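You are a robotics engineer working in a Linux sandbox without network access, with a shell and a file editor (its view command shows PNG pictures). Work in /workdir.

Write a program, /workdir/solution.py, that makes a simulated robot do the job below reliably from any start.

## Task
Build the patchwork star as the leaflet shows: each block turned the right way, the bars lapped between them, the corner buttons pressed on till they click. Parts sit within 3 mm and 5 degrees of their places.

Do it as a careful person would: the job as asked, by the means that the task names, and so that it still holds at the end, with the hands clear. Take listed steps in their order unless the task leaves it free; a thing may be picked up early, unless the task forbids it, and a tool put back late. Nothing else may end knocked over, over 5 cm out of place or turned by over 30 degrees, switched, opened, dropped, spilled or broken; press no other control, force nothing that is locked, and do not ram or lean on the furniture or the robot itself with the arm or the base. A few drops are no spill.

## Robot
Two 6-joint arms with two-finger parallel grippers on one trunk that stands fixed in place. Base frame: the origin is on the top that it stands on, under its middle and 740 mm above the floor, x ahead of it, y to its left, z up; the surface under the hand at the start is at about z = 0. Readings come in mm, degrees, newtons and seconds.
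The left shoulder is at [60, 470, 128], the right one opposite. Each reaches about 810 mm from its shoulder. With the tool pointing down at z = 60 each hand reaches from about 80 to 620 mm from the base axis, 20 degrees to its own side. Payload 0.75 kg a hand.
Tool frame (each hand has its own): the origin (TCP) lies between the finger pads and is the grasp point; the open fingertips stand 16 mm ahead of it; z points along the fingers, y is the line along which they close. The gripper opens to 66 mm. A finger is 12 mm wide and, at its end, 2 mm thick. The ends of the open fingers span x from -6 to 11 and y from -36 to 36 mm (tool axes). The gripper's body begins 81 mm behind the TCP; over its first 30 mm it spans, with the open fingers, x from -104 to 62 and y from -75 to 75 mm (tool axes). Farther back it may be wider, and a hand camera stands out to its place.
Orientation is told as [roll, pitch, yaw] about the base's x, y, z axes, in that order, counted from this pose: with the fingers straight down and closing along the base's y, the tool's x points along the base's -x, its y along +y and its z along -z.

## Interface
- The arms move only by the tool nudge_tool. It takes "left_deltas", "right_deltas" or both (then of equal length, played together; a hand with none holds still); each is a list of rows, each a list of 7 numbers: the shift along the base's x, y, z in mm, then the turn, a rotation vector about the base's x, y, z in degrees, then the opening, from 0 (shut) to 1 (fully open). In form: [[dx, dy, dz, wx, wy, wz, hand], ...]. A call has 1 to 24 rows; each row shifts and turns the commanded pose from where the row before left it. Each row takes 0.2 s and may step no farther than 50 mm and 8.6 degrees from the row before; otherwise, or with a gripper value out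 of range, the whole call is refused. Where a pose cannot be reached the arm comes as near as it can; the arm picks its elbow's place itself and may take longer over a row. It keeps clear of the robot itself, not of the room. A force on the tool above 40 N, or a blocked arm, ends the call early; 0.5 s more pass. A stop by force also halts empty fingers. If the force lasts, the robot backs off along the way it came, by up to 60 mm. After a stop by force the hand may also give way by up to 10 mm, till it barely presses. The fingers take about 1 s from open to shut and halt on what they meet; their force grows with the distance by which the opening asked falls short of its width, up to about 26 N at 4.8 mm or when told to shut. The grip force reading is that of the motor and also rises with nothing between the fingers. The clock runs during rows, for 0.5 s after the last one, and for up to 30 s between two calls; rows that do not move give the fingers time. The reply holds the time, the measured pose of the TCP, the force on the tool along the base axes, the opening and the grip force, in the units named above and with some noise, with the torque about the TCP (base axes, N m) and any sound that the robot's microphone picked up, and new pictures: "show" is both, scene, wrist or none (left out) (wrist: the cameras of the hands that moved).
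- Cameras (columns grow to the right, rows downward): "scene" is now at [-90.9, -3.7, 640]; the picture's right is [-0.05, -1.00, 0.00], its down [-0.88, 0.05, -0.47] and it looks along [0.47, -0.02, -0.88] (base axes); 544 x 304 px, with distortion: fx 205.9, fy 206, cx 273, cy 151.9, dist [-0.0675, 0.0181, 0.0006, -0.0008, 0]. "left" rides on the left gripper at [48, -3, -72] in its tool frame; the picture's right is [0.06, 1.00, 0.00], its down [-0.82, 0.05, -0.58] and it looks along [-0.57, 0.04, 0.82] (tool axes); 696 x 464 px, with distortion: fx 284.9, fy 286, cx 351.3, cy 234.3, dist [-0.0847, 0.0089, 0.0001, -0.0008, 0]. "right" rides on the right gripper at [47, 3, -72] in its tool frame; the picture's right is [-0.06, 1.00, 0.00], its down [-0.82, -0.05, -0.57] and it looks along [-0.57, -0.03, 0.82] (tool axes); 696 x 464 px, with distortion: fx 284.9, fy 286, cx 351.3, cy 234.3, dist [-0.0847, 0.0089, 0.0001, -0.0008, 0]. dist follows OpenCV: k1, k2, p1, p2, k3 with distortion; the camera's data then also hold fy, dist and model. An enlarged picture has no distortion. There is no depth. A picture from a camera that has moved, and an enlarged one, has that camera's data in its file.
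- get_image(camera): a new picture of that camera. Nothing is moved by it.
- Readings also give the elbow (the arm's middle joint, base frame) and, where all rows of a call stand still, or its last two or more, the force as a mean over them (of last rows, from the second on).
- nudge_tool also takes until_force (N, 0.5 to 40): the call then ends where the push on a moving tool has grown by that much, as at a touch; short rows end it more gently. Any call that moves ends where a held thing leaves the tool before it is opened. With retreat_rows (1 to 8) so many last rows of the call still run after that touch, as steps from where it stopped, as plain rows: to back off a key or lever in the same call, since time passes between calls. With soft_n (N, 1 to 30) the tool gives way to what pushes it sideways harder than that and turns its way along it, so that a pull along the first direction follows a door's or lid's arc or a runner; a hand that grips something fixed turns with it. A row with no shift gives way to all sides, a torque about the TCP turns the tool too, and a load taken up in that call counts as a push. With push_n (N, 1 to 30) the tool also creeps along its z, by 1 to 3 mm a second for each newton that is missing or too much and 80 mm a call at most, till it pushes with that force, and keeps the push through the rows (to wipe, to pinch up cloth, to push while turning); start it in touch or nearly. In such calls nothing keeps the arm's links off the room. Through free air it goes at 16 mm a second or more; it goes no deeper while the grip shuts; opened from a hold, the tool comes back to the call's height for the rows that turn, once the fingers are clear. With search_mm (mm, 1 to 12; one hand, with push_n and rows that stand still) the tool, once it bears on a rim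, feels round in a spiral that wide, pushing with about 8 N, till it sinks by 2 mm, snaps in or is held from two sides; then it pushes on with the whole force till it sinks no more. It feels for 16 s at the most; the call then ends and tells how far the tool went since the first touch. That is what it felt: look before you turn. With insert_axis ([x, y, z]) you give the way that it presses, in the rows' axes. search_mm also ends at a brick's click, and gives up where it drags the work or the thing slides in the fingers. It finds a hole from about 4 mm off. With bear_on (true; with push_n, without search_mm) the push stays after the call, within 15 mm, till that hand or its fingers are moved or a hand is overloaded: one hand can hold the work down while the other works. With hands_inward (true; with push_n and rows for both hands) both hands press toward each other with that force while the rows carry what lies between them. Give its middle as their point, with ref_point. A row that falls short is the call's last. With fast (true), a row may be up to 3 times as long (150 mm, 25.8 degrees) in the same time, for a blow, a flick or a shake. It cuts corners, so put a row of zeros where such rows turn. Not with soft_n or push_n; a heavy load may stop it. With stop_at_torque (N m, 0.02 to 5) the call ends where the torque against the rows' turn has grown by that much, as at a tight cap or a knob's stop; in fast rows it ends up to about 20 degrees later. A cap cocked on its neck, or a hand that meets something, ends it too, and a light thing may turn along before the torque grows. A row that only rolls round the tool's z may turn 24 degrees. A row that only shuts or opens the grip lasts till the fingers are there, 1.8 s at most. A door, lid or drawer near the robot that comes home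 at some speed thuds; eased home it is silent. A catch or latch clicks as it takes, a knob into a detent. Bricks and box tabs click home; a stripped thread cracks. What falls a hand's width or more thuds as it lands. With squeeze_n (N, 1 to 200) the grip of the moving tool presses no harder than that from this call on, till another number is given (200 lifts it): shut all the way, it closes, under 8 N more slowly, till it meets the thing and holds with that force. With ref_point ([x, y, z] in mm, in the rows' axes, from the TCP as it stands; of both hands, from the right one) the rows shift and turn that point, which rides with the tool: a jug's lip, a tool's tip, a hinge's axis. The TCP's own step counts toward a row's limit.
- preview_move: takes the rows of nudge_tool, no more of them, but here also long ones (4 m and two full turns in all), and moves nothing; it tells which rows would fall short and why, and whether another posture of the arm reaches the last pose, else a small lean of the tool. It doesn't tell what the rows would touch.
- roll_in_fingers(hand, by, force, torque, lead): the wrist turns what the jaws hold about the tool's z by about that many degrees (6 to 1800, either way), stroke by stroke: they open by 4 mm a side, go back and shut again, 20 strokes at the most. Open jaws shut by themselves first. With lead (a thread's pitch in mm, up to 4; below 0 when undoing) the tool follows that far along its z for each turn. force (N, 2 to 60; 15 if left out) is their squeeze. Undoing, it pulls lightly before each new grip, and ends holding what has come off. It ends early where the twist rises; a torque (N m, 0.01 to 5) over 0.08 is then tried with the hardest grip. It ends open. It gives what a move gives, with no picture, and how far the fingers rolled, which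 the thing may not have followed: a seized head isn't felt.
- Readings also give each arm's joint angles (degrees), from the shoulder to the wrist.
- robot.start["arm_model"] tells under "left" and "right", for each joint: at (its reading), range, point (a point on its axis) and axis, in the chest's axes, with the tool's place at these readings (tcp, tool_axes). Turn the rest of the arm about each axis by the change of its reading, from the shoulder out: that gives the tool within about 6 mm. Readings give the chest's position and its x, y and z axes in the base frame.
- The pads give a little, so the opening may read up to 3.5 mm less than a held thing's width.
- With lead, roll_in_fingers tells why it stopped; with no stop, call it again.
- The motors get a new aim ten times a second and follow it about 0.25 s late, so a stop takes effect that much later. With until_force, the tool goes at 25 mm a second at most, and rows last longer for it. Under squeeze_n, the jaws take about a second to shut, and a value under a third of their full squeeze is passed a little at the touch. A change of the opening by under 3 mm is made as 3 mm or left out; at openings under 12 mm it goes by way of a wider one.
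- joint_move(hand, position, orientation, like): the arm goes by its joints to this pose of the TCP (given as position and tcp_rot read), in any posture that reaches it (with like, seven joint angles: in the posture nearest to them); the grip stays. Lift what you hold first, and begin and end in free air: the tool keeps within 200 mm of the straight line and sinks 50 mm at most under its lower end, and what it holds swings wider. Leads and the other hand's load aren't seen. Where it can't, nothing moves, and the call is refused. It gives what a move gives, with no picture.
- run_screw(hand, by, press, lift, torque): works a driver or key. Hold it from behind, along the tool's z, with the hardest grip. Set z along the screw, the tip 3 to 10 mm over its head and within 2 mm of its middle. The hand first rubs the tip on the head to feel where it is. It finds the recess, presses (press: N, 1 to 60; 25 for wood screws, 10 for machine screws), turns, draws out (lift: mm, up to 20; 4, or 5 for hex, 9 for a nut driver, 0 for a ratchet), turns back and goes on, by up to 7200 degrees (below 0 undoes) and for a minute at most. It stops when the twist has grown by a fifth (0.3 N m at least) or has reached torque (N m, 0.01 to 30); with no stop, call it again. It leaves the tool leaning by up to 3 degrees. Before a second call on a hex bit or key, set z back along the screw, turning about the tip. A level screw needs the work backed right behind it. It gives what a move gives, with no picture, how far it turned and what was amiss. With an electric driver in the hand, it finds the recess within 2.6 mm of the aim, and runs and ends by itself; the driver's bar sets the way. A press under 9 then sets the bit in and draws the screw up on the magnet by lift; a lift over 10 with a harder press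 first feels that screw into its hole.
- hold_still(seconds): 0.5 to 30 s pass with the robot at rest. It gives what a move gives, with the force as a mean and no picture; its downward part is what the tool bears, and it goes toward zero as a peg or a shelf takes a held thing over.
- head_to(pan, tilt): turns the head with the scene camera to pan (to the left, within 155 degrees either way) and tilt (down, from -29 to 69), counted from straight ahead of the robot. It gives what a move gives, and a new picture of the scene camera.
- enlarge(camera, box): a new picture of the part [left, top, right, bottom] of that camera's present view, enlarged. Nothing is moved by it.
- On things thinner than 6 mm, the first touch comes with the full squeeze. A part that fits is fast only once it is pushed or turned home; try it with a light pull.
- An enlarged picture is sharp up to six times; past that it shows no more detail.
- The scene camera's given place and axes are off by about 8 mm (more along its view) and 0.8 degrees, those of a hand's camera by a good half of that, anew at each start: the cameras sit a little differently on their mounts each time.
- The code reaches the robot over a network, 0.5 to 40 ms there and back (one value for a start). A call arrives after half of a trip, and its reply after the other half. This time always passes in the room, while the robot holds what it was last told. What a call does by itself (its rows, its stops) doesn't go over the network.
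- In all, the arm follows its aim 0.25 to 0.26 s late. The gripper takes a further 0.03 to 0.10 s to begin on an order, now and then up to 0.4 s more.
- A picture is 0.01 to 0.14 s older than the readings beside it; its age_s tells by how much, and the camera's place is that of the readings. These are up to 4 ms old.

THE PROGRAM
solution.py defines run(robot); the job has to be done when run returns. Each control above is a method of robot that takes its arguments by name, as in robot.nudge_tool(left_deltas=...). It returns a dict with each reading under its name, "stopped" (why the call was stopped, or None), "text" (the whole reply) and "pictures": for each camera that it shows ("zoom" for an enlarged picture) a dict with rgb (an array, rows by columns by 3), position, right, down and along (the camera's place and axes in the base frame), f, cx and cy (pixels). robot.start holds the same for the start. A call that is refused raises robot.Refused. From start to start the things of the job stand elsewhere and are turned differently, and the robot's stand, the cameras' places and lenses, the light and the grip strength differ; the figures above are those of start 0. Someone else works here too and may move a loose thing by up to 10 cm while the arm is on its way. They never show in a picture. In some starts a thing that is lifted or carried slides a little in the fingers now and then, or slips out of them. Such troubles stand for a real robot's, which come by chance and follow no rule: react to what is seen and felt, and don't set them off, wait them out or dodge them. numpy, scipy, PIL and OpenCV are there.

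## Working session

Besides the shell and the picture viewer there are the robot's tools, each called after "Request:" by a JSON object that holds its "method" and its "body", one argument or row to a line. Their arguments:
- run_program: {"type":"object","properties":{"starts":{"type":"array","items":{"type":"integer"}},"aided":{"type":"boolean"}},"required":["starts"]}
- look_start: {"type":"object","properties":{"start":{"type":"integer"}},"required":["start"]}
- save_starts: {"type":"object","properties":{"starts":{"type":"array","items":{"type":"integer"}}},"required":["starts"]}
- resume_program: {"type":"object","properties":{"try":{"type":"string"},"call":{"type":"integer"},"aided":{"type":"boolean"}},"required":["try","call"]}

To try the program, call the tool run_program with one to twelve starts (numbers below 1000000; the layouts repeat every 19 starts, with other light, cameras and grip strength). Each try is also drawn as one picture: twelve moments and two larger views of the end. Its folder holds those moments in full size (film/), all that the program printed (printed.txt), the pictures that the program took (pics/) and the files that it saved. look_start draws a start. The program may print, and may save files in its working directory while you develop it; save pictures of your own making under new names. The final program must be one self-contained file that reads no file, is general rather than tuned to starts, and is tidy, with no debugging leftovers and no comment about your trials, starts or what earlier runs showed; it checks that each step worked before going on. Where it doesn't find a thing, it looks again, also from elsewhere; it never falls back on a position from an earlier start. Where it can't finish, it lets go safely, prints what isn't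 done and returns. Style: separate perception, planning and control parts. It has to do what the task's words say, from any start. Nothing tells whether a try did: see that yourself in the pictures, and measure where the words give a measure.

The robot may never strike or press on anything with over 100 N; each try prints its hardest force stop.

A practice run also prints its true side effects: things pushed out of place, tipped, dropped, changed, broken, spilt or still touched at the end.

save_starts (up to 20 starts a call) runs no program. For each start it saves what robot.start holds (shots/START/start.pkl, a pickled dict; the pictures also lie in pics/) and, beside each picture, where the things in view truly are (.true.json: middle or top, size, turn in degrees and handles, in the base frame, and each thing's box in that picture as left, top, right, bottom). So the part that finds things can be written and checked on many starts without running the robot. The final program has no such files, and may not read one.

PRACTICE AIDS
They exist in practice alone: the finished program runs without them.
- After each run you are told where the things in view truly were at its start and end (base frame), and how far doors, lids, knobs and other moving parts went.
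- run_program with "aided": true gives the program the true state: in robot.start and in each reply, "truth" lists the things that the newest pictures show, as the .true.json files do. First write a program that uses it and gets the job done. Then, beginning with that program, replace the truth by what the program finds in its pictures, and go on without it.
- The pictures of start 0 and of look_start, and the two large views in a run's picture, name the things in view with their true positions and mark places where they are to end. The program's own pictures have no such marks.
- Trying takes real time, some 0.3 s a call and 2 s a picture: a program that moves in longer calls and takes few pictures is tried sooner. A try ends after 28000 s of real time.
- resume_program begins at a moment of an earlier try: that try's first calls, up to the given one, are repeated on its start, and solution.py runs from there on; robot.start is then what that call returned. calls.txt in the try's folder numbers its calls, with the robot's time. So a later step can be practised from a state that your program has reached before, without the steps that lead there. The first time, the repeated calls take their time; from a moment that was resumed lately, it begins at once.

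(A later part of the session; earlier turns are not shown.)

```bash
cd /workdir && cat src/30_vision.py src/35_find.py
```

```text
# ======================================================================================
# Perception: pictures and the fit of a shape's edges to them
# ======================================================================================

GAMMA = 2.2


def sample(image, pixels):
    """Red, green and blue at a two-dimensional array of pixel places."""
    return cv2.remap(image, pixels.astype(np.float32), None, cv2.INTER_LINEAR, borderMode=cv2.BORDER_REPLICATE)


def finger_corners(gap, side):
    """Corners of one finger's blade and of its root, in the tool's frame."""
    blade = ([(x, y, 16) for x in (-4, 8) for y in (0, 2)] + [(x, 0, -52) for x in (-12, 14)]
             + [(x, y, -46) for x in (-28, 30) for y in (9, 22)])
    root = [(x, y, z) for x, z in ((-28, -46), (29, -44), (29, -56), (18, -72), (-20, -72)) for y in (6, 24)]
    return [(np.array(corners) + (0, gap / 2, 0)) * (1, side, 1) for corners in (blade, root)]


class Picture:
    """A camera picture with its lens, its place in the room, and the bodies that block its view."""

    def __init__(self, data, place, blockers=()):
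        self.rgb = data["rgb"]
        self.size = np.array(self.rgb.shape[1::-1])
        self.focal = np.array([data["f"], data.get("fy", data["f"])])
        self.middle = np.array([data["cx"], data["cy"]]) - 0.5
        self.distortion = np.array(data.get("dist", np.zeros(5)), float)
        self.smooth = cv2.GaussianBlur(self.rgb.astype(np.float32), (0, 0), 0.6) + 12
        self.light = cv2.GaussianBlur((np.maximum(self.rgb, 0).astype(np.float32) / 255) ** GAMMA, (0, 0), 0.6) + 0.012
        self.place, self.blockers = place, list(blockers)
        self.shadows = [cv2.convexHull(self._slopes(corners).astype(np.float32))[:, 0] for corners in blockers]

    def _slopes(self, points):
        local = carry(inverse(self.place), points)
        return local[:, :2] / np.maximum(local[:, 2:], 1e-3)

    def project(self, points):
        x, y = self._slopes(points).T
        k1, k2, p1, p2, k3 = self.distortion
        square = np.minimum(x * x + y * y, 3.5)
        gain = 1 + square * (k1 + square * (k2 + square * k3))
        bent = np.c_[x * gain + 2 * p1 * x * y + p2 * (square + 2 * x * x),
                     y * gain + 2 * p2 * x * y + p1 * (square + 2 * y * y)]
        return bent * self.focal + self.middle

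    def rays(self, pixels, depth):
        """The points at a depth that a picture without distortion shows at these pixels."""
        return carry(self.place, depth * np.c_[(pixels - self.middle) / self.focal, np.ones(len(pixels))])

    def sees(self, points, margin=4):
        pixels, slopes = self.project(points), self._slopes(points)
        seen = (pixels > margin).all(1) & (pixels < self.size - 1 - margin).all(1)
        for hull in self.shadows:
            sides = np.roll(hull, -1, axis=0) - hull
            outward = np.c_[sides[:, 1], -sides[:, 0]] / np.linalg.norm(sides, axis=1, keepdims=True)
            seen &= (slopes @ outward.T - (hull * outward).sum(1)).max(1) > margin / self.focal[0]
        return seen

    def edges_across(self, pixels, normals, reach):
        """Places and strengths of the steps in brightness or colour along each normal."""
        steps = np.arange(-reach - 1, reach + 1.01, 0.5)
        lines = pixels[:, None] + steps[:, None] * normals[:, None]
        sideways = normals[:, None, ::-1] * (1, -1)
        profile = sum(sample(self.light, lines + k * sideways) for k in (-1.5, 0, 1.5)) / 3
        change, colour = profile[:, 2:] - profile[:, :-2], profile[:, 1:-1]
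        level = np.linalg.norm(colour, axis=2)
        light = (change * colour).sum(2) / level
        strength = np.sqrt(np.maximum(12 * (change ** 2).sum(2) - 11 * light ** 2, 0))
        before, here, after = strength[:, :-2], strength[:, 1:-1], strength[:, 2:]
        contrast = here / level[:, 1:-1] / GAMMA
        peak = (here > before) & (here >= after) & (contrast > 0.025)
        places = steps[2:-2] + 0.25 * (before - after) / np.minimum(before - 2 * here + after, -1e-9)
        return np.where(peak, places, 0), np.where(peak, np.minimum(contrast / 0.12, 1), 0)


@dataclass
class Fit:
    place: np.ndarray
    points: np.ndarray = ()
    quality: float = 0.0


def visible_edges(picture, pieces, place, others):
    """Edge points and tangents, in the room, of pieces (shape, pose) that ride on place."""
    eye = picture.place[:3, 3]
    bodies = [(shape, place @ local) for shape, local in pieces]
    points, tangents, owners = [], [], []
    for index, (shape, where) in enumerate(bodies):
        own_points, own_tangents = shape.outline(carry(inverse(where), eye))
        points.append(carry(where, own_points))
        tangents.append(own_tangents @ where[:3, :3].T)
        owners.append(np.full(len(own_points), index))
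    points, tangents, owners = np.vstack(points), np.vstack(tangents), np.concatenate(owners)
    seen = picture.sees(points)
    for index, (shape, where) in enumerate(bodies + list(others)):
        back, open_ = inverse(where), seen & (owners != index)
        seen[open_] = ~shape.hides(carry(back, eye), carry(back, points[open_]), shrink=-0.3)
    return points[seen], tangents[seen]


def edge_readings(picture, pieces, guess, twist, others, window):
    """For each visible edge point: its place on the pieces, the edges found across it, and how the twist moves it."""
    place = guess @ twist_pose(twist)
    points, tangents = visible_edges(picture, pieces, place, others)
    if len(points) < 10:
        return None
    pixels, local = picture.project(points), carry(inverse(place), points)
    along = picture.project(points + 0.1 * tangents) - pixels
    normals = along[:, ::-1] * (-1, 1) / (np.linalg.norm(along, axis=1, keepdims=True) + 1e-12)
    slopes = np.array([((picture.project(carry(guess @ twist_pose(twist + step), local)) - pixels) * normals).sum(1)
                       for step in np.eye(6) * 0.01]).T / 0.01
    return (local, *picture.edges_across(pixels, normals, window), slopes)


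def fit_edges(pictures, pieces, guess, spread, others=(), reach=12):
    """Moves pieces from a guessed pose till their edges lie on those of the pictures.

    spread is how far the guess may be off: three shifts along and three turns about its own axes.
    reach is how far, in pixels, edges are sought; others are (shape, pose) that may hide some.
    """
    twist, stiffness = np.zeros(6), np.diag(1 / np.array(spread, float) ** 2)
    for window, blurs in ((reach, np.geomspace(reach / 2, 1.5, 6)), (5, (2, 1.4, 1)), (3, (1, 0.7, 0.7))):
        readings = list(filter(None, (edge_readings(picture, pieces, guess, twist, others, window) for picture in pictures)))
        if not readings:
            return Fit(guess)
        local, found, strength, slopes = (np.vstack(column) for column in zip(*readings))
        change = np.zeros(6)
        for blur in np.repeat(blurs, 3):
            votes = strength * np.exp(-0.5 * ((found - (slopes @ change)[:, None]) / blur) ** 2)
            total = votes.sum(1)
            targets, trust = (votes * found).sum(1) / (total + 1e-12), total / (total + 0.2)
            weighted = slopes.T * trust / (2 * blur) ** 2
            change = np.linalg.solve(weighted @ slopes + stiffness, weighted @ targets - stiffness @ twist)
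        twist = twist + change
    return Fit(guess @ twist_pose(twist), local, float(np.mean(trust > 0.4)))


def refine(pictures, pieces, guess, spread, others=(), reaches=(16, 5)):
    for reach in reaches:
        fit = fit_edges(pictures, pieces, guess, spread, others, reach)
        guess = fit.place
    return fit


def best_fit(fits, enough=1.0):
    """The best of the fits; stops at the first that is good enough."""
    best = None
    for fit in fits:
        if best is None or fit.quality > best.quality:
            best = fit
        if best.quality > enough:
            break
    return best


def matched(tile, whole):
    """The data of an enlarged picture, brought to the exposure of the picture that it is a part of."""
    part, rows, columns = Picture(tile, whole.place), *tile["rgb"].shape[:2]
    points = part.rays(lattice(np.linspace(8, columns - 8, 40), np.linspace(8, rows - 8, 24), [0])[:, :2], 1000)
    ours, theirs = (sample(picture.rgb, picture.project(points)[None]) + 1.0 for picture in (part, whole))
    return {**tile, "rgb": tile["rgb"] * np.float32(np.median(theirs / ours))}


def stitched(tiles, focal):
    """Joins enlarged pictures of one camera into one picture's data with the given focal length."""
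    corners = np.array([(np.array([(0, 0), tile["rgb"].shape[1::-1]]) - (tile["cx"], tile["cy"])) * focal / tile["f"]
                        for tile in tiles])
    low, high = corners[:, 0].min(0), corners[:, 1].max(0)
    size = tuple(int(side) for side in high - low)
    total, weights = np.zeros(size[::-1] + (3,), np.float32), np.full(size[::-1] + (1,), 1e-6, np.float32)
    for tile, (corner, _) in zip(tiles, corners):
        scale = focal / tile["f"]
        warp = np.c_[scale * np.eye(2), corner - low + (scale - 1) / 2]
        weight = cv2.warpAffine(np.ones(tile["rgb"].shape[:2], np.float32), warp, size)[..., None]
        total += weight * cv2.warpAffine(tile["rgb"], warp, size, flags=cv2.INTER_CUBIC, borderMode=cv2.BORDER_REPLICATE)
        weights += weight
    return {"rgb": total / weights, "f": focal, "cx": -low[0], "cy": -low[1]}

# ======================================================================================
# Perception: finding things by their colours
# ======================================================================================

CELL = 2.0
LAYER = 4.5
TABLE_X, TABLE_Y = np.arange(-80, 760, CELL), np.arange(-780, 780, CELL)
UNSEEN = colour_bits("black")
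HEAD_SPREAD = (8, 8, 8, 0.8, 0.8, 3)
LEAFLET_LEAN, LEAFLET_HEIGHT = 17.0, 320.0
PLAIN = 0.09


def table_colour(pictures):
    """The colour of the table in one camera: the commonest nearly grey one where the table should be."""
    spots = lattice(np.arange(80, 500, 8), np.arange(-520, 520, 8), [0])
    colours = np.vstack([sample(picture.smooth, picture.project(spots)[None])[0][picture.sees(spots)]
                         for picture in pictures])
    logs = np.log(colours)
    tints = logs[:, [0, 2]] - logs[:, [1]]
    centre, lit = np.zeros(2), logs.mean(1) > np.percentile(logs.mean(1), 90) - 0.8
    for radius in (0.16, 0.1, 0.06, 0.06):
        grey = lit & (np.linalg.norm(tints - centre, axis=1) < radius)
        centre = np.median(tints[grey], axis=0)
    return np.median(colours[grey], axis=0)


def colour_map(picture, white):
    """For each pixel, the bit of the colour that it most likely shows."""
    logs = np.log(cv2.GaussianBlur(np.maximum(picture.smooth, 1), (0, 0), 0.7) / white).astype(np.float32)
    features = np.dstack([logs[..., 0] - logs[..., 1], logs[..., 2] - logs[..., 1], logs.mean(2)])
    costs = [(((features - np.float32(middle)) / np.float32(tolerance)) ** 2).sum(2) + 2 * np.log(tolerance).sum()
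             for middle, tolerance in COLOURS.values()]
    return (1 << np.argmin(costs, axis=0)).astype(np.int16)


class ColourView:
    """The colours that a picture shows at points of the room."""

    def __init__(self, picture, white):
        self.picture, self.white = picture, white
        self.map = colour_map(picture, white)
        self.layers = {}

    def at(self, points):
        seen = self.picture.sees(points)
        columns, rows = np.round(self.picture.project(points[seen])).astype(int).T
        bits = np.full(len(points), UNSEEN, np.int16)
        bits[seen] = self.map[rows, columns]
        return bits

    def layer(self, height):
        """The colours on a level grid over the table."""
        level = int(round(height / LAYER))
        if level not in self.layers:
            self.layers[level] = self.at(lattice(TABLE_X, TABLE_Y, [level * LAYER])).reshape(len(TABLE_X), -1)
        return self.layers[level]

    def likeness(self, kind, place):
        """The share of a part at this place that shows its colours."""
        bits = self.at(carry(place, kind.probes))
        return np.sum(bits & kind.paint > 0) / max(np.sum(bits != UNSEEN), 0.25 * len(bits))

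    def bare(self, kind, place):
        """Whether nothing but table shows under and around a part at this place."""
        points = carry(place, np.vstack([kind.probes * (1, 1, 0), kind.halo]))
        return np.mean(self.at(points) == colour_bits("grey")) > 0.97

    def covered(self, part):
        """Whether the table is out of sight wherever the part should hide it."""
        return np.mean(self.at(carry(part.place, part.kind.probes)) == colour_bits("grey")) < 0.15

    def shares(self, seeds, points, wanted):
        """For each grid cell in seeds, the share of points around it that show a wanted colour."""
        hits, seen = np.zeros(len(seeds)), np.zeros(len(seeds))
        for (x, y, z), bits in zip(points, wanted):
            found = self.layer(z).take(seeds + int(round(x / CELL)) * len(TABLE_Y) + int(round(y / CELL)), mode="clip")
            hits += found & bits > 0
            seen += found != UNSEEN
        return hits / np.maximum(seen, 0.7 * len(points))

    def candidates(self, kind, limit, allowed):
        """Level poses on the table at which the colours suit the kind, best first."""
        stride = {"board": 4, "button": 1}.get(kind.family, 2)
        wanted = ~colour_bits("grey", "black") if kind is BOARD else kind.colours
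        rows, columns = stride * np.array(np.nonzero(self.layer(kind.height)[::stride, ::stride] & wanted))
        places = np.c_[TABLE_X[rows], TABLE_Y[columns], 0 * rows]
        keep = allowed(places)
        seeds, places = (rows * len(TABLE_Y) + columns)[keep], places[keep]
        best, best_yaw = np.zeros(len(seeds)), np.zeros(len(seeds))
        for yaw in np.arange(0, kind.symmetry, 10 if kind.family == "block" else 3):
            turn = level_pose(0, 0, 0, yaw)
            body = self.shares(seeds, carry(turn, kind.probes), kind.paint)
            halo = self.shares(seeds, carry(turn, kind.halo), itertools.repeat(colour_bits("grey")))
            score = (body > 0.55) * (body + 0.3 * halo)
            best_yaw[score > best] = yaw
            best = np.maximum(best, score)
        poses = []
        while len(poses) < limit and len(best) and best.max() > 0:
            index = np.argmax(best)
            poses.append(level_pose(*places[index], best_yaw[index]))
            best[(abs(carry(inverse(poses[-1]), places)[:, :2]) < np.minimum(kind.half_size + 3, 40)).all(1)] = 0
        return poses


def on_table(places):
    return (places[:, 0] > 50) & (places[:, 0] < 620) & (abs(places[:, 1]) < 730)


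def levelled(place):
    return level_pose(place[0, 3], place[1, 3], 0, yaw_of(place))


def board_guesses(view, last_pose):
    if last_pose is not None:
        yield last_pose
    guesses = view.candidates(BOARD, 2, lambda places: on_table(places) & (abs(places[:, 1]) < 400))
    shifts = ((0, 0), (-16, 0), (16, 0), (-32, 0), (0, 16), (0, -16))
    for guess, shift, yaw in itertools.product(guesses, shifts, (0, 90, 180, 270)):
        yield level_pose(*shift) @ guess @ level_pose(0, 0, 0, yaw)


def find_board(view, world):
    """The best fit of the board, with the parts that it carries, anywhere on the table."""
    fits = (refine([view.picture], world.assembly(), guess, HEAD_SPREAD, reaches=(12, 5))
            for guess in board_guesses(view, world.board))
    return best_fit(fits, 0.93) or Fit(np.eye(4))


def find_leaflets(view):
    """The standing leaflets as (shape, pose): slabs that lean back from the near edges of large pale patches."""
    pale = (view.layer(0) & colour_bits(*PALE) > 0).astype(np.uint8)
    pale[TABLE_X < 380] = 0
    count, labels, stats, _ = cv2.connectedComponentsWithStats(pale)
    leaflets = []
    for label in range(1, count):
        if stats[label, cv2.CC_STAT_AREA] * CELL ** 2 < 5000 or stats[label, cv2.CC_STAT_WIDTH] * CELL < 120:
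            continue
        patch = labels == label
        rows, columns = np.nonzero(patch & ~np.roll(patch, 1, axis=0) & (np.cumsum(patch, axis=0) == 1))
        edge = np.c_[TABLE_X[rows], TABLE_Y[columns], 0 * rows]
        lines = [level_pose(*point, yaw) for point in edge[::4] for yaw in np.arange(-30, 30.1, 1)]
        foot = max(lines, key=lambda line: np.sum(abs(carry(inverse(line), edge)[:, 0]) < 2.5))
        local = carry(inverse(foot), edge)
        across = local[abs(local[:, 0]) < 35, 1]
        place = foot @ twist_pose((0, 0, 0, 0, LEAFLET_LEAN, 0))
        printed = view.at(carry(place, lattice([0], np.arange(across.min(), across.max(), 3), np.arange(0, 200, 3))))
        if np.ptp(across) > 100 and all(np.mean(printed == colour_bits(name)) > 0.002 for name in ("teal", "red")):
            leaflets.append((Shape([((0, across.min() - 5, -30), (80, across.max() + 5, LEAFLET_HEIGHT))], step=100), place))
    return leaflets


def fit_part(picture, kind, guess, others=(), reach=6, spread=(4, 4, 2, 0.3, 0.3, 5)):
    """Fits a part that lies near a guessed pose; a bar is also tried a little aside."""
    best = Fit(guess)
    for across in (0, -5, 5) if kind.family == "bar" else (0,):
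        for along in (0, -7, 7, -14, 14) if kind.family == "bar" else (0,):
            fit = fit_edges([picture], kind.pieces, guess @ level_pose(along, across), spread, others, reach)
            best = max(best, fit, key=lambda each: each.quality)
        if not 0.5 < best.quality < 0.85:
            break
    return best


def turned_right(view, kind, place):
    """Whether a split block shows its coloured half where this pose has it."""
    quarters = range(0, kind.symmetry, 90) if kind.family == "block" else [0]
    return max(quarters, key=lambda yaw: view.likeness(kind, place @ level_pose(0, 0, 0, yaw))) == 0


def pattern(picture, kind, place, height):
    """How strongly a circle on the face at this height is patterned."""
    angles = np.linspace(0, 2 * np.pi, 96, endpoint=False)
    circle = np.c_[np.cos(angles), np.sin(angles), 0 * angles] * (BUTTON_HOLES if kind is BUTTON else 0.7 * BLOCK_HALF)
    waves = np.fft.rfft(np.log(sample(picture.light, picture.project(carry(place, circle + height * UP))[None])[0]), axis=0)
    return np.linalg.norm(waves[4:5] if kind is BUTTON else waves[9:24], axis=0).max() / len(angles)


def right_way_up(pictures, kind, place):
    """Whether the faces in view suit this pose: the top of a block or button is patterned, its underside plain."""
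    votes = 0
    for picture in pictures if kind.family != "bar" else ():
        facing = unit(carry(inverse(place), picture.place[:3, 3]) - kind.middle)[2]
        if abs(facing) > 0.3 and picture.sees(carry(place, kind.probes)).mean() > 0.8:
            votes += facing * np.clip(pattern(picture, kind, place, kind.height * (facing > 0)) / PLAIN - 1, -1, 2)
    return votes >= 0


def match(view, kind, fit):
    """How well both the edges and the colours of a view suit a fitted part."""
    return min(fit.quality, view.likeness(kind, fit.place) + 0.1)


def overlaps(part, bodies, slack=1):
    return any(shape.distance(carry(inverse(where) @ part.place, part.kind.probes)).min() < -slack for shape, where in bodies)


def recall_parts(view, earlier, bodies):
    """Of the parts known earlier, those that are seen where they lay, and those whose places are covered."""
    seen, covered = [], []
    for part in earlier:
        others = bodies + [(other.kind.shape, other.place) for other in earlier if other is not part]
        fit = fit_part(view.picture, part.kind, part.place, others)
        if match(view, part.kind, fit) > 0.8 and np.linalg.norm((fit.place - part.place)[:2, 3]) < 8:
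            seen.append(Part(part.kind, levelled(fit.place)))
        elif view.covered(part):
            covered.append(part)
    return seen, covered


def find_parts(view, kinds, bodies, allowed=on_table):
    """The parts that lie on the table, clear of the bodies; kinds lists one entry for each part sought."""
    eye = view.picture.place[:3, 3]

    def in_the_open(places):
        keep = allowed(places)
        for shape, where in bodies:
            back = inverse(where)
            keep[keep] = ~shape.hides(carry(back, eye), carry(back, places[keep] + 8 * UP))
        return keep

    found = []
    for kind in dict.fromkeys(kinds):
        for guess in view.candidates(kind, 2 * kinds.count(kind) + 3, in_the_open):
            fit = fit_part(view.picture, kind, guess, bodies)
            found.append((match(view, kind, fit), Part(kind, fit.place)))
    parts, wanted = [], list(kinds)
    for score, part in sorted(found, key=lambda pair: -pair[0] - (pair[1].kind is not BUTTON)):
        taken = bodies + [(other.kind.shape, other.place) for other in parts]
        if score > (0.75 if part.kind is BUTTON else 0.65) and part.kind in wanted and not overlaps(part, taken):
            wanted.remove(part.kind)
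            parts.append(part)
    return parts
```

```bash
cd /workdir && cat src/36_stray.py src/37_track.py src/40_calibrate.py
```

```text
# ======================================================================================
# Perception: finding a part that has fallen, however it lies
# ======================================================================================

ANY_WAY = (6, 6, 6, 8, 8, 8)
BROOD = 30
REGION, VICINITY = 150.0, 50.0
LARGEST_HEAP = 15000.0
LOOK_ALIKES = {
    "block": [rotation((flip, 0, 0)) @ rotation((0, 0, yaw)) for flip in (0, 180) for yaw in (0, 90, 180, 270)],
    "bar": [rotation((roll, 0, 0)) for roll in (0, 90, 180, 270)],
    "button": [rotation((flip, 0, 0)) for flip in (0, 180)],
}


class Clues:
    """The colours and edges in one view that may belong to a part and that the known bodies do not account for."""

    def __init__(self, view, kind, bodies, spot, random):
        self.picture, shape = view.picture, kind.shape
        expected, own = self._expected(bodies), view.map & kind.colours > 0
        expected[self._background((view.map & (expected | UNSEEN | colour_bits("grey")) == 0) & (expected != 0), spot)] = 0
        self.worth = np.select([(expected == 0) | (view.map == UNSEEN), own & (view.map & expected == 0), own],
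                               [0, 1, 0.4], -0.6).astype(np.float32)
        logs = np.log(self.picture.light)
        slopes = ((cv2.Sobel(logs, -1, 1, 0) + 1j * cv2.Sobel(logs, -1, 0, 1)) ** 2).sum(2) / 64
        self.edges = slopes / (abs(slopes) + 0.01) * (expected != 0) * ~self._known_edges(bodies)
        chosen = random.permutation(np.flatnonzero(shape.faces_a.any(1)))[:90]
        self.points, self.tangents = shape.points[chosen] - kind.middle, shape.tangents[chosen]
        self.faces = shape.faces_a[chosen], shape.faces_b[chosen]

    def _expected(self, bodies):
        """For each pixel the colours that it should show; none where the robot or a leaflet is in the way."""
        expected = np.pad(np.full(self.picture.size[::-1] - 2, colour_bits("grey"), np.int16), 1)
        hulls = [(carry(where, hull), shape.colours) for shape, where in bodies for hull in shape.hulls]
        hulls.sort(key=lambda pair: pair[0][:, 2].max())
        for corners, colours in hulls + [(corners, 0) for corners in self.picture.blockers]:
            outline = cv2.convexHull(np.clip(self.picture.project(corners), -9000, 9000).astype(np.int32))
            cv2.fillConvexPoly(expected[1:-1, 1:-1], outline - 1, colours)
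        return expected

    def _background(self, unexplained, spot):
        """The unexplained patches that are too large to be parts, such as other tables and what lies on them."""
        _, labels, stats, _ = cv2.connectedComponentsWithStats(unexplained.astype(np.uint8))
        pixel = np.linalg.norm(self.picture.place[:3, 3] - np.r_[spot, 0]) / self.picture.focal[0]
        large = unexplained & (stats[labels, cv2.CC_STAT_AREA] * pixel ** 2 > LARGEST_HEAP)
        return cv2.dilate(large.astype(np.uint8), np.ones((13, 13))) > 0

    def _known_edges(self, bodies):
        known = np.zeros(self.picture.size[::-1], np.uint8)
        for pixel in self.picture.project(visible_edges(self.picture, bodies, np.eye(4), ())[0]):
            cv2.circle(known, np.round(pixel).astype(int).tolist(), 2, 1, -1)
        return known > 0

    def _pixels(self, turns, middles, points):
        placed = points @ turns.transpose(0, 2, 1) + middles[:, None]
        return self.picture.project(placed.reshape(-1, 3)).reshape(len(turns), -1, 2)

    def hints(self, points):
        """How much the colour seen at each point speaks for the part."""
        return sample(self.worth, self.picture.project(points).reshape(-1, 100, 2)).ravel()

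    def scores(self, turns, middles, blur):
        """How well the part suits the clues at each of many poses; edges count within about blur pixels."""
        field = blur * cv2.GaussianBlur(np.dstack([self.edges.real, self.edges.imag]).astype(np.float32), (0, 0), blur)
        eyes = ((self.picture.place[:3, 3] - middles)[:, None] @ turns)[:, 0]
        a, b = (eyes @ faces.T > (self.points * faces).sum(1) for faces in self.faces)
        pixels = self._pixels(turns, middles, self.points)
        along = ((self._pixels(turns, middles, self.points + self.tangents) - pixels) @ (1, 1j)) ** 2
        on_edge = np.clip(-(sample(field, pixels) @ (1, -1j) * along).real / (abs(along) + 1e-9), 0, 1)
        inside, outside = (sample(self.worth, self._pixels(turns, middles, self.points + way * sum(self.faces)))
                           for way in (-3, 3))
        return (inside.mean(1) + np.average(on_edge, 1, (a | b) + 1e-9)
                - np.average(np.maximum(outside - 0.4, 0), 1, (a ^ b) + 1e-9))


def rough_poses(views, kind, bodies, spot, radius, count):
    """Scores and poses, best first, that suit the clues round a spot: many are drawn by lot, and the best improved."""
    random = np.random.default_rng(0)
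    clues = [Clues(view, kind, bodies, spot, random) for view in views]

    def wobbles(number, spread):
        return Rotation.from_rotvec(random.normal(size=(number, 3)) * spread, degrees=True).as_matrix()

    def scores(turns, middles, blur):
        heights = turns[:, 2] @ clues[0].points.T + middles[:, 2:]
        unlikely = np.max([-0.05 * heights.min(1), 0.001 * heights.min(1), 0.02 * (heights.max(1) - 110)], axis=0)
        return np.mean([np.maximum(each.scores(turns, middles, blur), -0.1) for each in clues], axis=0) - unlikely

    middles = random.uniform((*(spot - radius), 6), (*(spot + radius), 66), (100000, 3))
    odds = (np.mean([np.maximum(each.hints(middles), 0) for each in clues], axis=0) + 0.01) ** 3
    middles = random.choice(middles, 12000, p=odds / odds.sum())
    angles = np.c_[90 * (random.random(len(middles)) < 0.4), random.uniform(0, 360, len(middles))]
    turns = wobbles(len(middles), 8) @ Rotation.from_euler("xz", angles, degrees=True).as_matrix()
    swing = np.degrees(1 / np.maximum(kind.half_size[[1, 0, 0]], 18))
    found = scores(turns, middles, 5)
    for count_left, step in zip(np.geomspace(250, 30, 24).astype(int), np.geomspace(8, 1, 24)):
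        leaders = np.argsort(-found)[:count_left]
        sizes = np.tile(np.linspace(0, step, BROOD), count_left)[:, None] * (random.random((count_left * BROOD, 6)) < 0.5)
        turns = np.repeat(turns[leaders], BROOD, axis=0)
        middles = np.repeat(middles[leaders], BROOD, axis=0) + (turns @ random.normal(0, sizes[:, :3])[..., None])[..., 0]
        turns = turns @ wobbles(len(turns), sizes[:, 3:] * swing)
        found = scores(turns, middles, 0.5 + 0.5 * step)
        best = np.arange(count_left) * BROOD + found.reshape(-1, BROOD).argmax(1)
        turns, middles, found = turns[best], middles[best], found[best]
    poses = []
    for index in np.argsort(-found):
        place = pose(middles[index], turns[index]) @ pose(-kind.middle)
        outline = carry(place, kind.shape.points[::9])
        if all(abs(kind.shape.distance(carry(inverse(other), outline))).mean() > 2.5 for _, other in poses):
            poses.append((found[index], place))
    return poses[:count]


def settled(part):
    """The same part, as no stray if it stands upright on the table; a button is given a level y axis."""
    if tilt_of(part.place) < (10 if part.kind is BUTTON else 5) and abs(part.place[2, 3]) < 4:
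        return Part(part.kind, levelled(part.place))
    spin = np.degrees(np.arctan2(part.place[2, 1], part.place[2, 0])) * (part.kind is BUTTON)
    return Part(part.kind, part.place @ level_pose(0, 0, 0, spin), stray=True)


def weigh_stray(views, kind, bodies, guess):
    """Fits a part to all views; returns how much speaks for it, whether that is beyond doubt, and the part."""
    pictures, pieces = [view.picture for view in views], [(kind.shape, pose(-kind.middle))]
    near = [body for body in bodies if clearance(carry(guess, kind.probes), [body], 60) < 60]
    middle = refine(pictures, pieces, guess @ pose(kind.middle), ANY_WAY, near, (8, 4)).place
    fits = [fit_edges([picture], pieces, middle, (1.5, 1.5, 1.5, 0.3, 0.3, 0.3), near, 4) for picture in pictures]
    part = Part(kind, middle @ pose(-kind.middle))
    likeness = max(view.likeness(kind, part.place) for view in views)
    edges = sum(len(fit.points) for fit in fits) + 1
    quality = sum(fit.quality * len(fit.points) for fit in fits) / edges
    evidence = edges / len(kind.shape.points) * (quality - 0.55) * (4 + likeness)
    sunk = overlaps(part, near + [TABLE], 3) or not right_way_up(pictures, kind, part.place)
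    dbg('   try', part.middle, round(tilt_of(part.place)), round(yaw_of(part.place)), 'q', quality, [round(f.quality, 2) for f in fits], [len(f.points) for f in fits], 'like', likeness, 'ev', evidence, 'sunk', sunk)  #DBG
    TRIED.append((evidence, quality, likeness, sunk, [len(f.points) for f in fits], [f.quality for f in fits], part))  #DBG
    return evidence, evidence > 1.1 and quality > 0.77 and likeness > 0.7 and not sunk, part


def find_stray(views, kind, bodies, guesses):
    """The part at the best of the guessed poses and their look-alikes; None if it is not there."""
    trials = sorted((weigh_stray(views, kind, bodies, guess) for guess in guesses), key=lambda trial: -trial[0])
    trials += [weigh_stray(views, kind, bodies, part.place @ pose(kind.middle, turn) @ pose(-kind.middle))
               for _, _, part in trials[:3] for turn in LOOK_ALIKES[kind.family][1:]]
    best = max((trial for trial in trials if trial[1]), key=lambda trial: trial[0], default=None)
    return best and settled(best[2])

# ======================================================================================
# Perception: following the board and a held part
# ======================================================================================

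PAD_POINT = np.array([2.5, 0.0, 9.0])


def pad_frame(tool):
    """A frame between the finger pads: y is their closing line, and z points as nearly up as it can."""
    level = unit(np.cross(tool[:3, 1], UP))
    return pose(carry(tool, PAD_POINT), np.c_[level, tool[:3, 1], np.cross(level, tool[:3, 1])])


def track_board(picture, world, others):
    """The fit of the board near its last known pose."""
    shifts = sorted(itertools.product((0, -6, 6), repeat=2), key=np.linalg.norm)
    return best_fit((refine([picture], world.assembly(), world.board @ level_pose(*shift), (3, 3, 2, 0.3, 0.3, 1), others)
                     for shift in shifts), 0.82)


def track_held(pictures, kind, guess, tool, others=(), fresh=False):
    """The fit of a part in the fingers. Once gripped it can only slide along the pads and tip about their line.

    A dark bar's plain top does not tell the hand's camera alone how far it has moved along itself or tipped.
    """
    pads, blind = pad_frame(tool), kind is DARK and len(pictures) == 1
    pieces = [(kind.shape, inverse(pads) @ guess)]
    across, spin, reaches = (2, 3, (10, 4)) if fresh else (0.3, 0.3, (6, 3))
    spread = (0.1 if blind else 3, across, 3, 0.2, 3 if kind.family == "bar" and not blind else 0.2, spin)

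    def fits(slips):
        for along, down, tip in slips:
            fit = refine(pictures, pieces, pads @ twist_pose((along, 0, -down, 0, tip, 0)), spread, others, reaches)
            doubt = 0.01 * np.linalg.norm(pose_twist(inverse(pads) @ fit.place))
            yield Fit(fit.place @ pieces[0][1], fit.points, fit.quality - doubt)

    slides = [(0, 0, 0), (0, 4, 0), (0, 8, 0)] + [(-3, 0, 0), (3, 0, 0), (0, 0, -3), (0, 0, 3)] * (len(pictures) > 1)
    best = best_fit(fits(slides), 0.93 if len(pictures) == 1 else 1)
    if best.quality < 0.75:
        best = best_fit([best, *fits(itertools.product([0], (0, 5, 10), (-5, 5, -11, 11)))])
    return best


def track_seated(pictures, kind, seat, others):
    """The fit of a part that stands on or over its seat."""
    spread = (0.5, 0.5, 3, 0.3 if kind.family == "bar" else 1, 2, 0.01 if kind is BUTTON else 0.5)
    return best_fit((refine(pictures, kind.pieces, shifted(seat, lift * UP), spread, others, (6, 3))
                     for lift in (0, 4, 8, 12)), 0.85)


def end_heights(kind, place, seat):
    """How high the lower and the higher end of a part stand over its seat."""
    offset = inverse(seat) @ place
    return offset[2, 3] + np.array([-1, 1]) * abs(offset[2, 0]) * (RIM if kind.family == "bar" else 0)


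def misplacement(kind, place, seat):
    """How far a part is from its seat: (x, y, height of its higher end, turn), along the seat's axes."""
    offset = inverse(seat) @ place
    return np.r_[offset[:2, 3], end_heights(kind, place, seat)[1], wrap(yaw_of(offset), kind.symmetry)]


def lies_in(part, slot, board):
    """Whether a loose part has dropped into a slot, the right way round and past all that could catch it."""
    x, y, height, turn = misplacement(part.kind, part.place, board @ slot.local)
    return (part.kind is slot.kind and tilt_of(part.place) < 12 and np.hypot(x, y) < 4 and abs(turn) < 4
            and height < min(slot.catches) - 1)


def shows_colours(view, world, slot):
    """Whether the top of a filled slot, as far as it can be seen, has the colours that its part should show."""
    kind, eye = slot.kind, view.picture.place[:3, 3]
    top = (kind.probes[:, 2] > kind.height - 3) & (kind.shape.distance(kind.probes + 3 * UP) > 0)
    points, paint = carry(world.board @ slot.local, kind.probes[top] * (0.8, 0.8, 0) + kind.height * UP), kind.paint[top]
    open_ = ~np.any([shape.hides(carry(inverse(where), eye), carry(inverse(where), points))
                     for shape, where in world.bodies()], axis=0)
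    dbg('colours', kind.name, open_.sum(), np.mean(view.at(points[open_]) & paint[open_] > 0))  #DBG
    return np.sum(view.at(points[open_]) & paint[open_] > 0) >= 0.5 * open_.sum()

# ======================================================================================
# Perception: learning the arms' errors from their views of the board
# ======================================================================================


def sight_board(picture, pieces, guess):
    """Fits the board in a hand camera's picture, also where the camera points some degrees off."""
    turns = sorted(itertools.product((0, -4, 4, -8, 8), repeat=2), key=np.linalg.norm)
    places = (picture.place @ twist_pose((0, 0, 0, *turn, 0)) @ inverse(picture.place) @ guess for turn in turns)
    return best_fit((refine([picture], pieces, place, (20, 20, 20, 5, 5, 5), reaches=(20, 10)) for place in places), 0.8)


class Calibration:
    """Finds the errors of both arm models, and the board's true pose, that explain all views at once."""

    BOARD_SPREAD = np.array([20, 20, 0.5, 3])
    NOISE = 0.007

    def __init__(self, start, board):
        self.models = {hand: ArmModel(start, hand) for hand in HANDS}
        self.first_board, self.shift, self.views = board, np.zeros(4), []

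    @property
    def board(self):
        return self.first_board @ level_pose(*self.shift)

    def board_in_camera(self, hand, q):
        return inverse(self.models[hand].tool(q) @ self.models[hand].mount) @ self.board

    def add(self, hand, q, picture, pieces):
        fit = sight_board(picture, pieces, picture.place @ self.board_in_camera(hand, q))
        if fit.quality > 0.7:
            points = fit.points[::max(1, len(fit.points) // 25)]
            seen = carry(inverse(picture.place) @ fit.place, points)
            self.views.append((hand, q, points, seen[:, :2] / seen[:, 2:]))
            start = np.concatenate([model.errors for model in self.models.values()] + [self.shift])
            self._misfit(least_squares(self._misfit, start, max_nfev=6).x)

    def _misfit(self, values):
        for model, errors in zip(self.models.values(), np.split(values[:-4], len(HANDS))):
            model.errors = errors
        self.shift = values[-4:]
        priors = [model.errors / model.SPREAD for model in self.models.values()] + [self.shift / self.BOARD_SPREAD]
        return np.concatenate(priors + [self._view_misfit(*view) for view in self.views])

    def _view_misfit(self, hand, q, points, slopes):
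        seen = carry(self.board_in_camera(hand, q), points)
        return (seen[:, :2] / seen[:, 2:] - slopes).ravel() / self.NOISE

    def sound(self):
        """Whether each arm has had enough views, and all of them agree."""
        return (all(sum(view[0] == hand for view in self.views) >= 5 for hand in HANDS)
                and all(np.sqrt(np.mean(self._view_misfit(*view) ** 2)) < 1 for view in self.views))
```

```bash
cd /workdir && cat src/50_plan.py
```

```text
# ======================================================================================
# Planning: grips, relays and ways clear of everything on the table
# ======================================================================================

FULL_GAP = 66.0
TAKING_ROOM, LEAVING_ROOM = 14.0, 7.0
FINGERTIP = np.array([2.5, 0.0, 15.3])
TIP_REACH = 6.3
CARRY_HEIGHT = 72.0


@dataclass(frozen=True)
class Handling:
    """How a family of parts is gripped; short_of_seat is left to go when the fingertips reach its neighbours."""

    tip_height: float
    short_of_seat: float
    yaw_step: int
    lean_costs: tuple


HANDLING = {
    "block": Handling(5.5, 0, 90, ((12, 0), (24, 0), (0, 0.3), (-12, 2))),
    "bar": Handling(15, 5, 180, ((0, 0), (10, 0), (22, 3), (-12, 1))),
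    "button": Handling(2.5, 0, 20, ((12, 0), (0, 0.3), (24, 0.3))),
}


def box_points(low, high, step):
    points = lattice(*(np.linspace(a, b, int((b - a) / step) + 2) for a, b in zip(low, high)))
    return points[((points == low) | (points == high)).any(1)]


def finger_points():
    rows = []
    for z in (15.5, 13, 10, 6, 1, -5, -12, -20, -30, -40, -52):
        half, thick = 6.3 + 0.4 * (15.5 - z), np.interp(-z, (-16, 16, 52), (2, 13, 24))
        rows.append(lattice(np.linspace(-half, half, 7) + PAD_POINT[0], (0, thick), [z]))
    return np.vstack(rows)


FINGER = finger_points()
PALM_BOXES = [((-24, -76, -111), (18, 76, -78)), ((-112, -24, -135), (-30, 24, -94)),
              ((30, -14, -110), (62, 14, -70)), ((-45, -45, -245), (45, 45, -111))]
PALM_PIECES = [box_points(*box, step) for box, step in zip(PALM_BOXES, (20, 16, 16, 30))]
PALM = np.vstack(PALM_PIECES)
HAND = Shape(PALM_BOXES + [slab(2.5, 0, 16, 25, -8, 16), slab(2.5, 0, 26, 34, -32, -8), slab(2.5, 0, 33, 40, -78, -32)],
             step=100)
JOINT_HOUSING = box_points((-40, -40, -40), (40, 40, 40), 100)


def hand_points(gap):
    finger = FINGER + (0, min(gap, FULL_GAP) / 2, 0)
    return np.vstack([finger, finger * (1, -1, 1), PALM])


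def grip_pose(kind, yaw, lean):
    """The tool's pose in the frame of the upright part that it holds."""
    slant = np.radians(abs(lean))
    height = HANDLING[kind.family].tip_height + TIP_REACH * (np.cos(slant) + np.sin(slant))
    return tool_pose((0, 0, height), yaw, lean) @ pose(-PAD_POINT)


def grip_width(kind, grip):
    return kind.height if abs(grip[2, 1]) > 0.7 else kind.width


def restings(kind, grip):
    """The ways in which a grip can stand a part on the table, as (quarter turns from upright, pose), best first."""
    if abs(grip[2, 1]) > 0.7:
        return []
    axis, ways = unit(grip[:3, 1] * (1, 1, 0)), []
    for quarters in [0] if kind.family == "bar" else (0, 1, -1, 2):
        turned = pose(matrix=rotation(90 * quarters * axis))
        resting = shifted(turned, -np.r_[carry(turned, kind.middle)[:2], carry(turned, kind.shape.points)[:, 2].min()])
        fingers, palm = (carry(resting @ grip, points)[:, 2].min() for points in (FINGER, PALM))
        if fingers > -1.5 and palm > 8:
            ways.append((abs(quarters), resting))
    return ways


@functools.cache
def rescue_grips(kind):
    """Grips from all sides for a part that may lie any way up, each with a cost for the turns that it leaves to do."""
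    if kind.family == "bar":
        options = itertools.product((0, 90, 180, -90), (0, -18, 18, -57, 57, -75, 75), (7, 3), (0, 180), (0, 12, -12))
    else:
        depth = 3.5 if kind is BUTTON else 6
        options = itertools.product((0, 180), [0], [depth], range(0, 360, HANDLING[kind.family].yaw_step), range(-90, 91, 10))
    grips = []
    for roll, along, depth, yaw, lean in options:
        face = (kind.width if roll % 180 else kind.height) / 2
        grip = (pose(kind.middle, rotation((roll, 0, 0))) @ tool_pose((along, 0, face - depth), yaw, lean) @ pose(-PAD_POINT))
        quarters = [abs(roll) / 90] if kind.family == "bar" else [way[0] for way in restings(kind, grip)]
        if quarters:
            grips.append((grip, 20 * quarters[0] + abs(along) / 40 + abs(lean - 10) / 40 + 8 / depth))
    return grips


def at_carry_height(tool, place):
    """The tool's pose straight over a part at this place, high enough to clear all that is built."""
    return shifted(tool, (CARRY_HEIGHT - place[2, 3]) * UP)


def backed_off(tool, distance):
    """The tool's pose drawn back along its pads, as nearly upward as they allow."""
    return shifted(tool, distance * pad_frame(tool)[:3, 2])


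def rest_pose(hand):
    return tool_pose((280, 470 if hand == "left" else -470, 260), 0, 0)


def other_hand(hand):
    return HANDS[1 - HANDS.index(hand)]


def joint_route(first, last, fractions):
    return [first + fraction * (last - first) for fraction in fractions]


@dataclass
class Move:
    """One hand takes a part with a grip, opened by so much room, and brings it to a goal: a slot or a spot."""

    hand: str
    part: Part
    grip: np.ndarray
    cost: float
    goal: np.ndarray = None
    slot: Slot = None
    room: float = TAKING_ROOM

    @property
    def manner(self):
        return self.hand, self.part.kind, round(tilt_of(self.grip))


def cheapest(moves):
    return min(moves, key=lambda move: move.cost, default=None)


class Planner:
    RELAY_COST, FAILURE_COST, COSTLY = 1.5, 2.5, 10.0

    def __init__(self, world, kinematics):
        self.world, self.kinematics = world, kinematics
        self.failures = []

    def margin(self, hand, tools):
        return min(self.kinematics[hand].margin(self.kinematics[hand].solve(tool)) for tool in tools)

    def wary(self, move):
        """The same move, made dearer for each time that its like has failed."""
        move.cost += self.FAILURE_COST * self.failures.count(move.manner)
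        return move

    def stances(self, hand, kind, place, room, bodies):
        """The cost of each grip (yaw, lean) with which a hand can come down on an upright part at this place."""
        handling, costs = HANDLING[kind.family], {}
        if np.linalg.norm((place[:3, 3] - self.kinematics[hand].shoulder)[:2]) > 700:
            return costs
        points, bodies = hand_points(kind.width + room), bodies + [ROBOT_FEET]
        for yaw, (lean, lean_cost) in itertools.product(range(0, 360, handling.yaw_step), handling.lean_costs):
            low = place @ grip_pose(kind, yaw, lean)
            tools = (low, at_carry_height(low, place))
            margin = self.margin(hand, tools)
            if margin > 3:
                free = clearance(np.vstack([carry(tool, points) for tool in tools]), bodies)
                if free > 1.5:
                    costs[yaw, lean] = lean_cost / 2 + 8 / margin + 5 / free
        return costs

    def pairings(self, hand, part, takes, goal, leaves, slot):
        """Moves that join a way to take the part with a way to leave it at the goal."""
        return [self.wary(Move(hand, part, grip_pose(part.kind, yaw, lean), a + b, goal @ level_pose(0, 0, 0, later - yaw), slot))
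                for (yaw, lean), a in takes.items() for (later, same), b in leaves.items()
                if same == lean and (later - yaw) % part.kind.symmetry == 0]

    def takes(self, hand, part):
        return self.stances(hand, part.kind, part.place, TAKING_ROOM, self.world.bodies(without=part))

    def leaves(self, hand, slot, without=None):
        """Grips to fill a slot; the farther out the arm works, the less finely it moves."""
        goal = shifted(self.world.board @ slot.local, HANDLING[slot.kind.family].short_of_seat * UP)
        reach = np.linalg.norm((goal[:3, 3] - self.kinematics[hand].shoulder)[:2])
        costs = self.stances(hand, slot.kind, goal, LEAVING_ROOM, self.world.bodies(without))
        return {grip: cost + reach / 100 + max(0, reach - 590) / 8 for grip, cost in costs.items()}

    def next_move(self, parts, slots, busy_hand):
        """The best move that brings one of the parts to one of the slots, or toward it."""
        takes = {(hand, part): self.takes(hand, part) for hand in HANDS for part in parts}
        leaves = {(hand, slot): self.leaves(hand, slot) for hand in HANDS for slot in slots}
        pairs = [(part, slot) for part in parts for slot in slots if part.kind is slot.kind]
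        moves = [move for hand in HANDS for part, slot in pairs for move in
                 self.pairings(hand, part, takes[hand, part], self.world.board @ slot.local, leaves[hand, slot], slot)]
        if all(move.cost > self.COSTLY for move in moves):
            pairs.sort(key=lambda pair: sum(min([99, *(cost for hand in HANDS for cost in costs[hand, key].values())])
                                            for costs, key in zip((takes, leaves), pair)))
            moves += next(filter(None, (self.relays(part, slot, takes, leaves) for part, slot in pairs)), [])
        return min(moves, key=lambda move: move.cost + (move.hand != busy_hand), default=None)

    def visit(self, part, slot):
        """The move by which a hand would have brought a part to the slot that it lies in."""
        return cheapest(Move(hand, part, grip_pose(slot.kind, *grip), cost, self.world.board @ slot.local, slot)
                        for hand in HANDS for grip, cost in self.leaves(hand, slot, part).items())

    def free_spots(self, part):
        """Poses on the open table in front of the robot at which the part has room all round."""
        bodies = self.world.bodies(without=part) + [ROBOT_FEET]
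        yaws = {"block": (0, 45), "bar": range(0, 180, 30), "button": [0]}[part.kind.family]
        spots = [level_pose(x, y, 0, yaw) for x, y, _ in lattice(np.arange(100, 470, 30), np.arange(-390, 391, 30), [0])
                 for yaw in yaws]
        return [spot for spot in spots if clearance(carry(spot, part.kind.shape.points[::3]), bodies, 24) >= 20]

    def relays(self, part, slot, takes, leaves):
        """Moves to a spot on the table from which some hand can bring the part to the slot."""
        bodies, goal, moves = self.world.bodies(without=part), self.world.board @ slot.local, []
        if not any(takes[hand, part] for hand in HANDS) or not any(leaves[hand, slot] for hand in HANDS):
            return moves
        spots = sorted(self.free_spots(part), key=lambda spot: np.linalg.norm(spot[:2, 3] - (160, 0)))
        quarters = range(0, part.kind.symmetry, 90) if part.kind.family == "block" else [0]
        for spot in (spot @ level_pose(0, 0, 0, yaw) for spot in spots for yaw in quarters):
            there = {hand: self.stances(hand, part.kind, spot, TAKING_ROOM, bodies) for hand in HANDS}
            first = cheapest(move for hand in HANDS
                             for move in self.pairings(hand, part, takes[hand, part], spot, there[hand], None))
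            second = cheapest(move for hand in HANDS
                              for move in self.pairings(hand, part, there[hand], goal, leaves[hand, slot], slot))
            if first and second:
                first.cost += second.cost + self.RELAY_COST
                moves.append(first)
            if len(moves) >= 16:
                break
        return moves

    def rescue(self, part):
        """The best way to take a part however it lies."""
        bodies, moves = self.world.bodies(without=part) + [ROBOT_FEET, TABLE], []
        for (grip, cost), hand in itertools.product(rescue_grips(part.kind), HANDS):
            tool = part.place @ grip
            if tool[2, 2] > -0.55 or abs(tool[2, 1]) > 0.75 or moves and cost > moves[0].cost:
                continue
            tools = [backed_off(tool, distance) for distance in (0, 12, 30, CARRY_HEIGHT)]
            margin = self.margin(hand, (tool, tools[-1], shifted(tool, 50 * UP)))
            for room in (TAKING_ROOM, TAKING_ROOM / 2) if margin > 3 else ():
                points = hand_points(grip_width(part.kind, grip) + room)
                free = clearance(np.vstack([carry(each, points) for each in tools]), bodies)
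                if free > 0.5:
                    move = Move(hand, part, grip, cost + 16 / margin + 4 / free + 40 / room, room=room)
                    moves = [cheapest(moves + [self.wary(move)])]
        return cheapest(moves)

    def handover(self, giver, cargo):
        """The move by which the other hand takes a held bar in mid-air, a quarter turn nearer to upright."""
        taker, held, moves = other_hand(giver), inverse(cargo.place), []
        bodies, points = self.world.bodies() + [ROBOT_FEET], hand_points(FULL_GAP)
        for grip, cost in rescue_grips(cargo.kind):
            if grip[2, 2] > held[2, 2] - 0.6 or abs(grip[:3, 2] @ held[:3, 2]) > 0.3 or abs(grip[0, 3] - held[0, 3]) < 68:
                continue
            up = -grip[:3, 2] - held[:3, 2]
            roll = pose(matrix=rotation((np.degrees(np.arctan2(up[1], up[2])), 0, 0)))
            for x, yaw in itertools.product((240, 290, 340), range(0, 360, 15)):
                place = level_pose(x, 0, 170, yaw) @ roll
                giving, taking = place @ held, place @ grip
                if giving[1, 2] * self.kinematics[giver].shoulder[1] > 0 or abs(giving[1, 2]) < 0.55:
                    continue
                tools = {hand: (tool, backed_off(tool, CARRY_HEIGHT)) for hand, tool in ((giver, giving), (taker, taking))}
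                margin = min(self.margin(hand, poses) for hand, poses in tools.items())
                if margin > 5 and clearance(np.vstack([carry(tool, points) for tool in (giving, taking)]), bodies, 30) > 25:
                    moves.append(self.wary(Move(taker, Part(cargo.kind, place, stray=True), grip, cost + 40 / margin, room=24)))
        return cheapest(moves)

    def putting_down(self, hand, cargo, spots):
        """A move that stands what a hand holds on one of these spots, as nearly upright as its grip allows."""
        kind, grip, bodies = cargo.kind, inverse(cargo.place), self.world.bodies() + [ROBOT_FEET]
        points = hand_points(kind.width + TAKING_ROOM)

        def moves(resting, turn):
            for spot in spots:
                goal = spot @ level_pose(0, 0, 0, turn) @ resting
                tools = (goal @ grip, shifted(goal @ grip, CARRY_HEIGHT * UP))
                margin = self.margin(hand, tools)
                if margin > 6 and clearance(np.vstack([carry(tool, points) for tool in tools]), bodies) > 8:
                    yield Move(hand, cargo, grip, np.linalg.norm(goal[:2, 3] - (200, 0)) / 100 + 20 / margin, goal)

        for quarters, resting in restings(kind, grip):
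            turns = range(0, 360, {"block": 90, "bar": 180, "button": 45}[kind.family])
            best = list(filter(None, (cheapest(moves(resting, turn)) for turn in turns)))
            for move in best if quarters else ():
                sequel = self.rescue(Part(kind, move.goal, stray=True))
                move.cost += sequel.cost if sequel else 100
            if best:
                return cheapest(best)
        return None

    def way(self, hand, first, last, points, route, obstacles):
        """Stations, as joint angles, on a way from first to last on which the hand's points touch nothing."""
        kinematics, bodies = self.kinematics[hand], self.world.bodies() + [ROBOT_FEET, TABLE] + obstacles
        ends = [kinematics.forward(angles) for angles in (first, last)]

        def room(stations):
            steps = [angles for a, b in zip([first] + stations, stations)
                     for angles in route(a, b, np.linspace(0.04, 0.96, 24))]
            if min(map(kinematics.margin, steps)) < -4:
                return -np.inf
            return clearance(np.vstack([carry(kinematics.forward(angles), points) for angles in steps]), bodies, 14)

        detours = [[]]
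        for shift in ((-50, 0, 20), (-100, 0, 30), (0, 0, 50), (-160, 0, 40), (60, 0, 30), (-50, 0, 110)):
            near_first, near_last = (kinematics.solve(shifted(tool, shift)) for tool in ends)
            detours += [vias for vias in ([near_last], [near_first], [near_first, near_last])
                        if all(kinematics.margin(via) > 0 for via in vias)]
        best, most = [], -np.inf
        for vias in detours:
            found = room(vias + [last])
            if found > most + 1:
                best, most = vias, found
            if most >= 13:
                break
        return best + [last] if most > 0 else None

    def outlooks(self, hand, mount, target, distances, lowest):
        """Joint angles at which the hand's camera has the target ahead of its fingers, and the hand is clear of all."""
        kinematics, options = self.kinematics[hand], []
        points, bodies = hand_points(FULL_GAP), self.world.bodies() + [ROBOT_FEET]
        for yaw, lean, roll, distance in itertools.product(range(-180, 180, 30), (0, 20, 40), (-25, 0, 25), distances):
            turn = rotation((0, 0, yaw)) @ rotation((roll, 0, 0)) @ rotation((0, lean, 0)) @ FINGERS_DOWN
            tool = pose(target - turn @ carry(mount, distance * np.array([0, -0.29, 0.96])), turn)
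            angles, placed = kinematics.solve(tool), carry(tool, points)
            if (kinematics.margin(angles) > 8 and abs(angles[5]) < 150 and placed[:, 2].min() > lowest
                    and clearance(placed, bodies, 50) > 45):
                options.append(angles)
        return options

    def viewpoints(self, hand, mount, count=7):
        """Joint angles, as unlike each other as can be, from which the hand's camera sees the board."""
        options = self.outlooks(hand, mount, self.world.board[:3, 3], (210, 290), 95)
        weighted = np.array(options) * (1, 1, 1, 1, 1, 0.4)
        chosen = [np.argmin(np.linalg.norm(weighted - weighted.mean(0), axis=1))]
        while len(chosen) < count:
            chosen.append(np.argmax(np.min([np.linalg.norm(weighted - weighted[index], axis=1) for index in chosen], 0)))
        return [options[chosen[0]]] + sorted((options[index] for index in chosen[1:]), key=lambda angles: angles[5])

    def lookouts(self, hand, mount, target, eye):
        """Two poses of the tool for a close look at the target, from other sides than a given eye."""
        tools = [self.kinematics[hand].forward(angles) for angles in self.outlooks(hand, mount, target, (190, 240), 115)]
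        sights = {index: (tool @ mount)[:3, 3] - target for index, tool in enumerate(tools)}
        taken, chosen = [unit(eye - target)], []
        for _ in range(2 * bool(tools)):
            best = max(sights, key=lambda index: min(0.7, *(np.linalg.norm(unit(sights[index]) - each) for each in taken))
                       + 0.5 * unit(sights[index])[2] - np.linalg.norm(sights[index]) / 500)
            taken.append(unit(sights[best]))
            chosen.append(tools[best])
        return chosen
```

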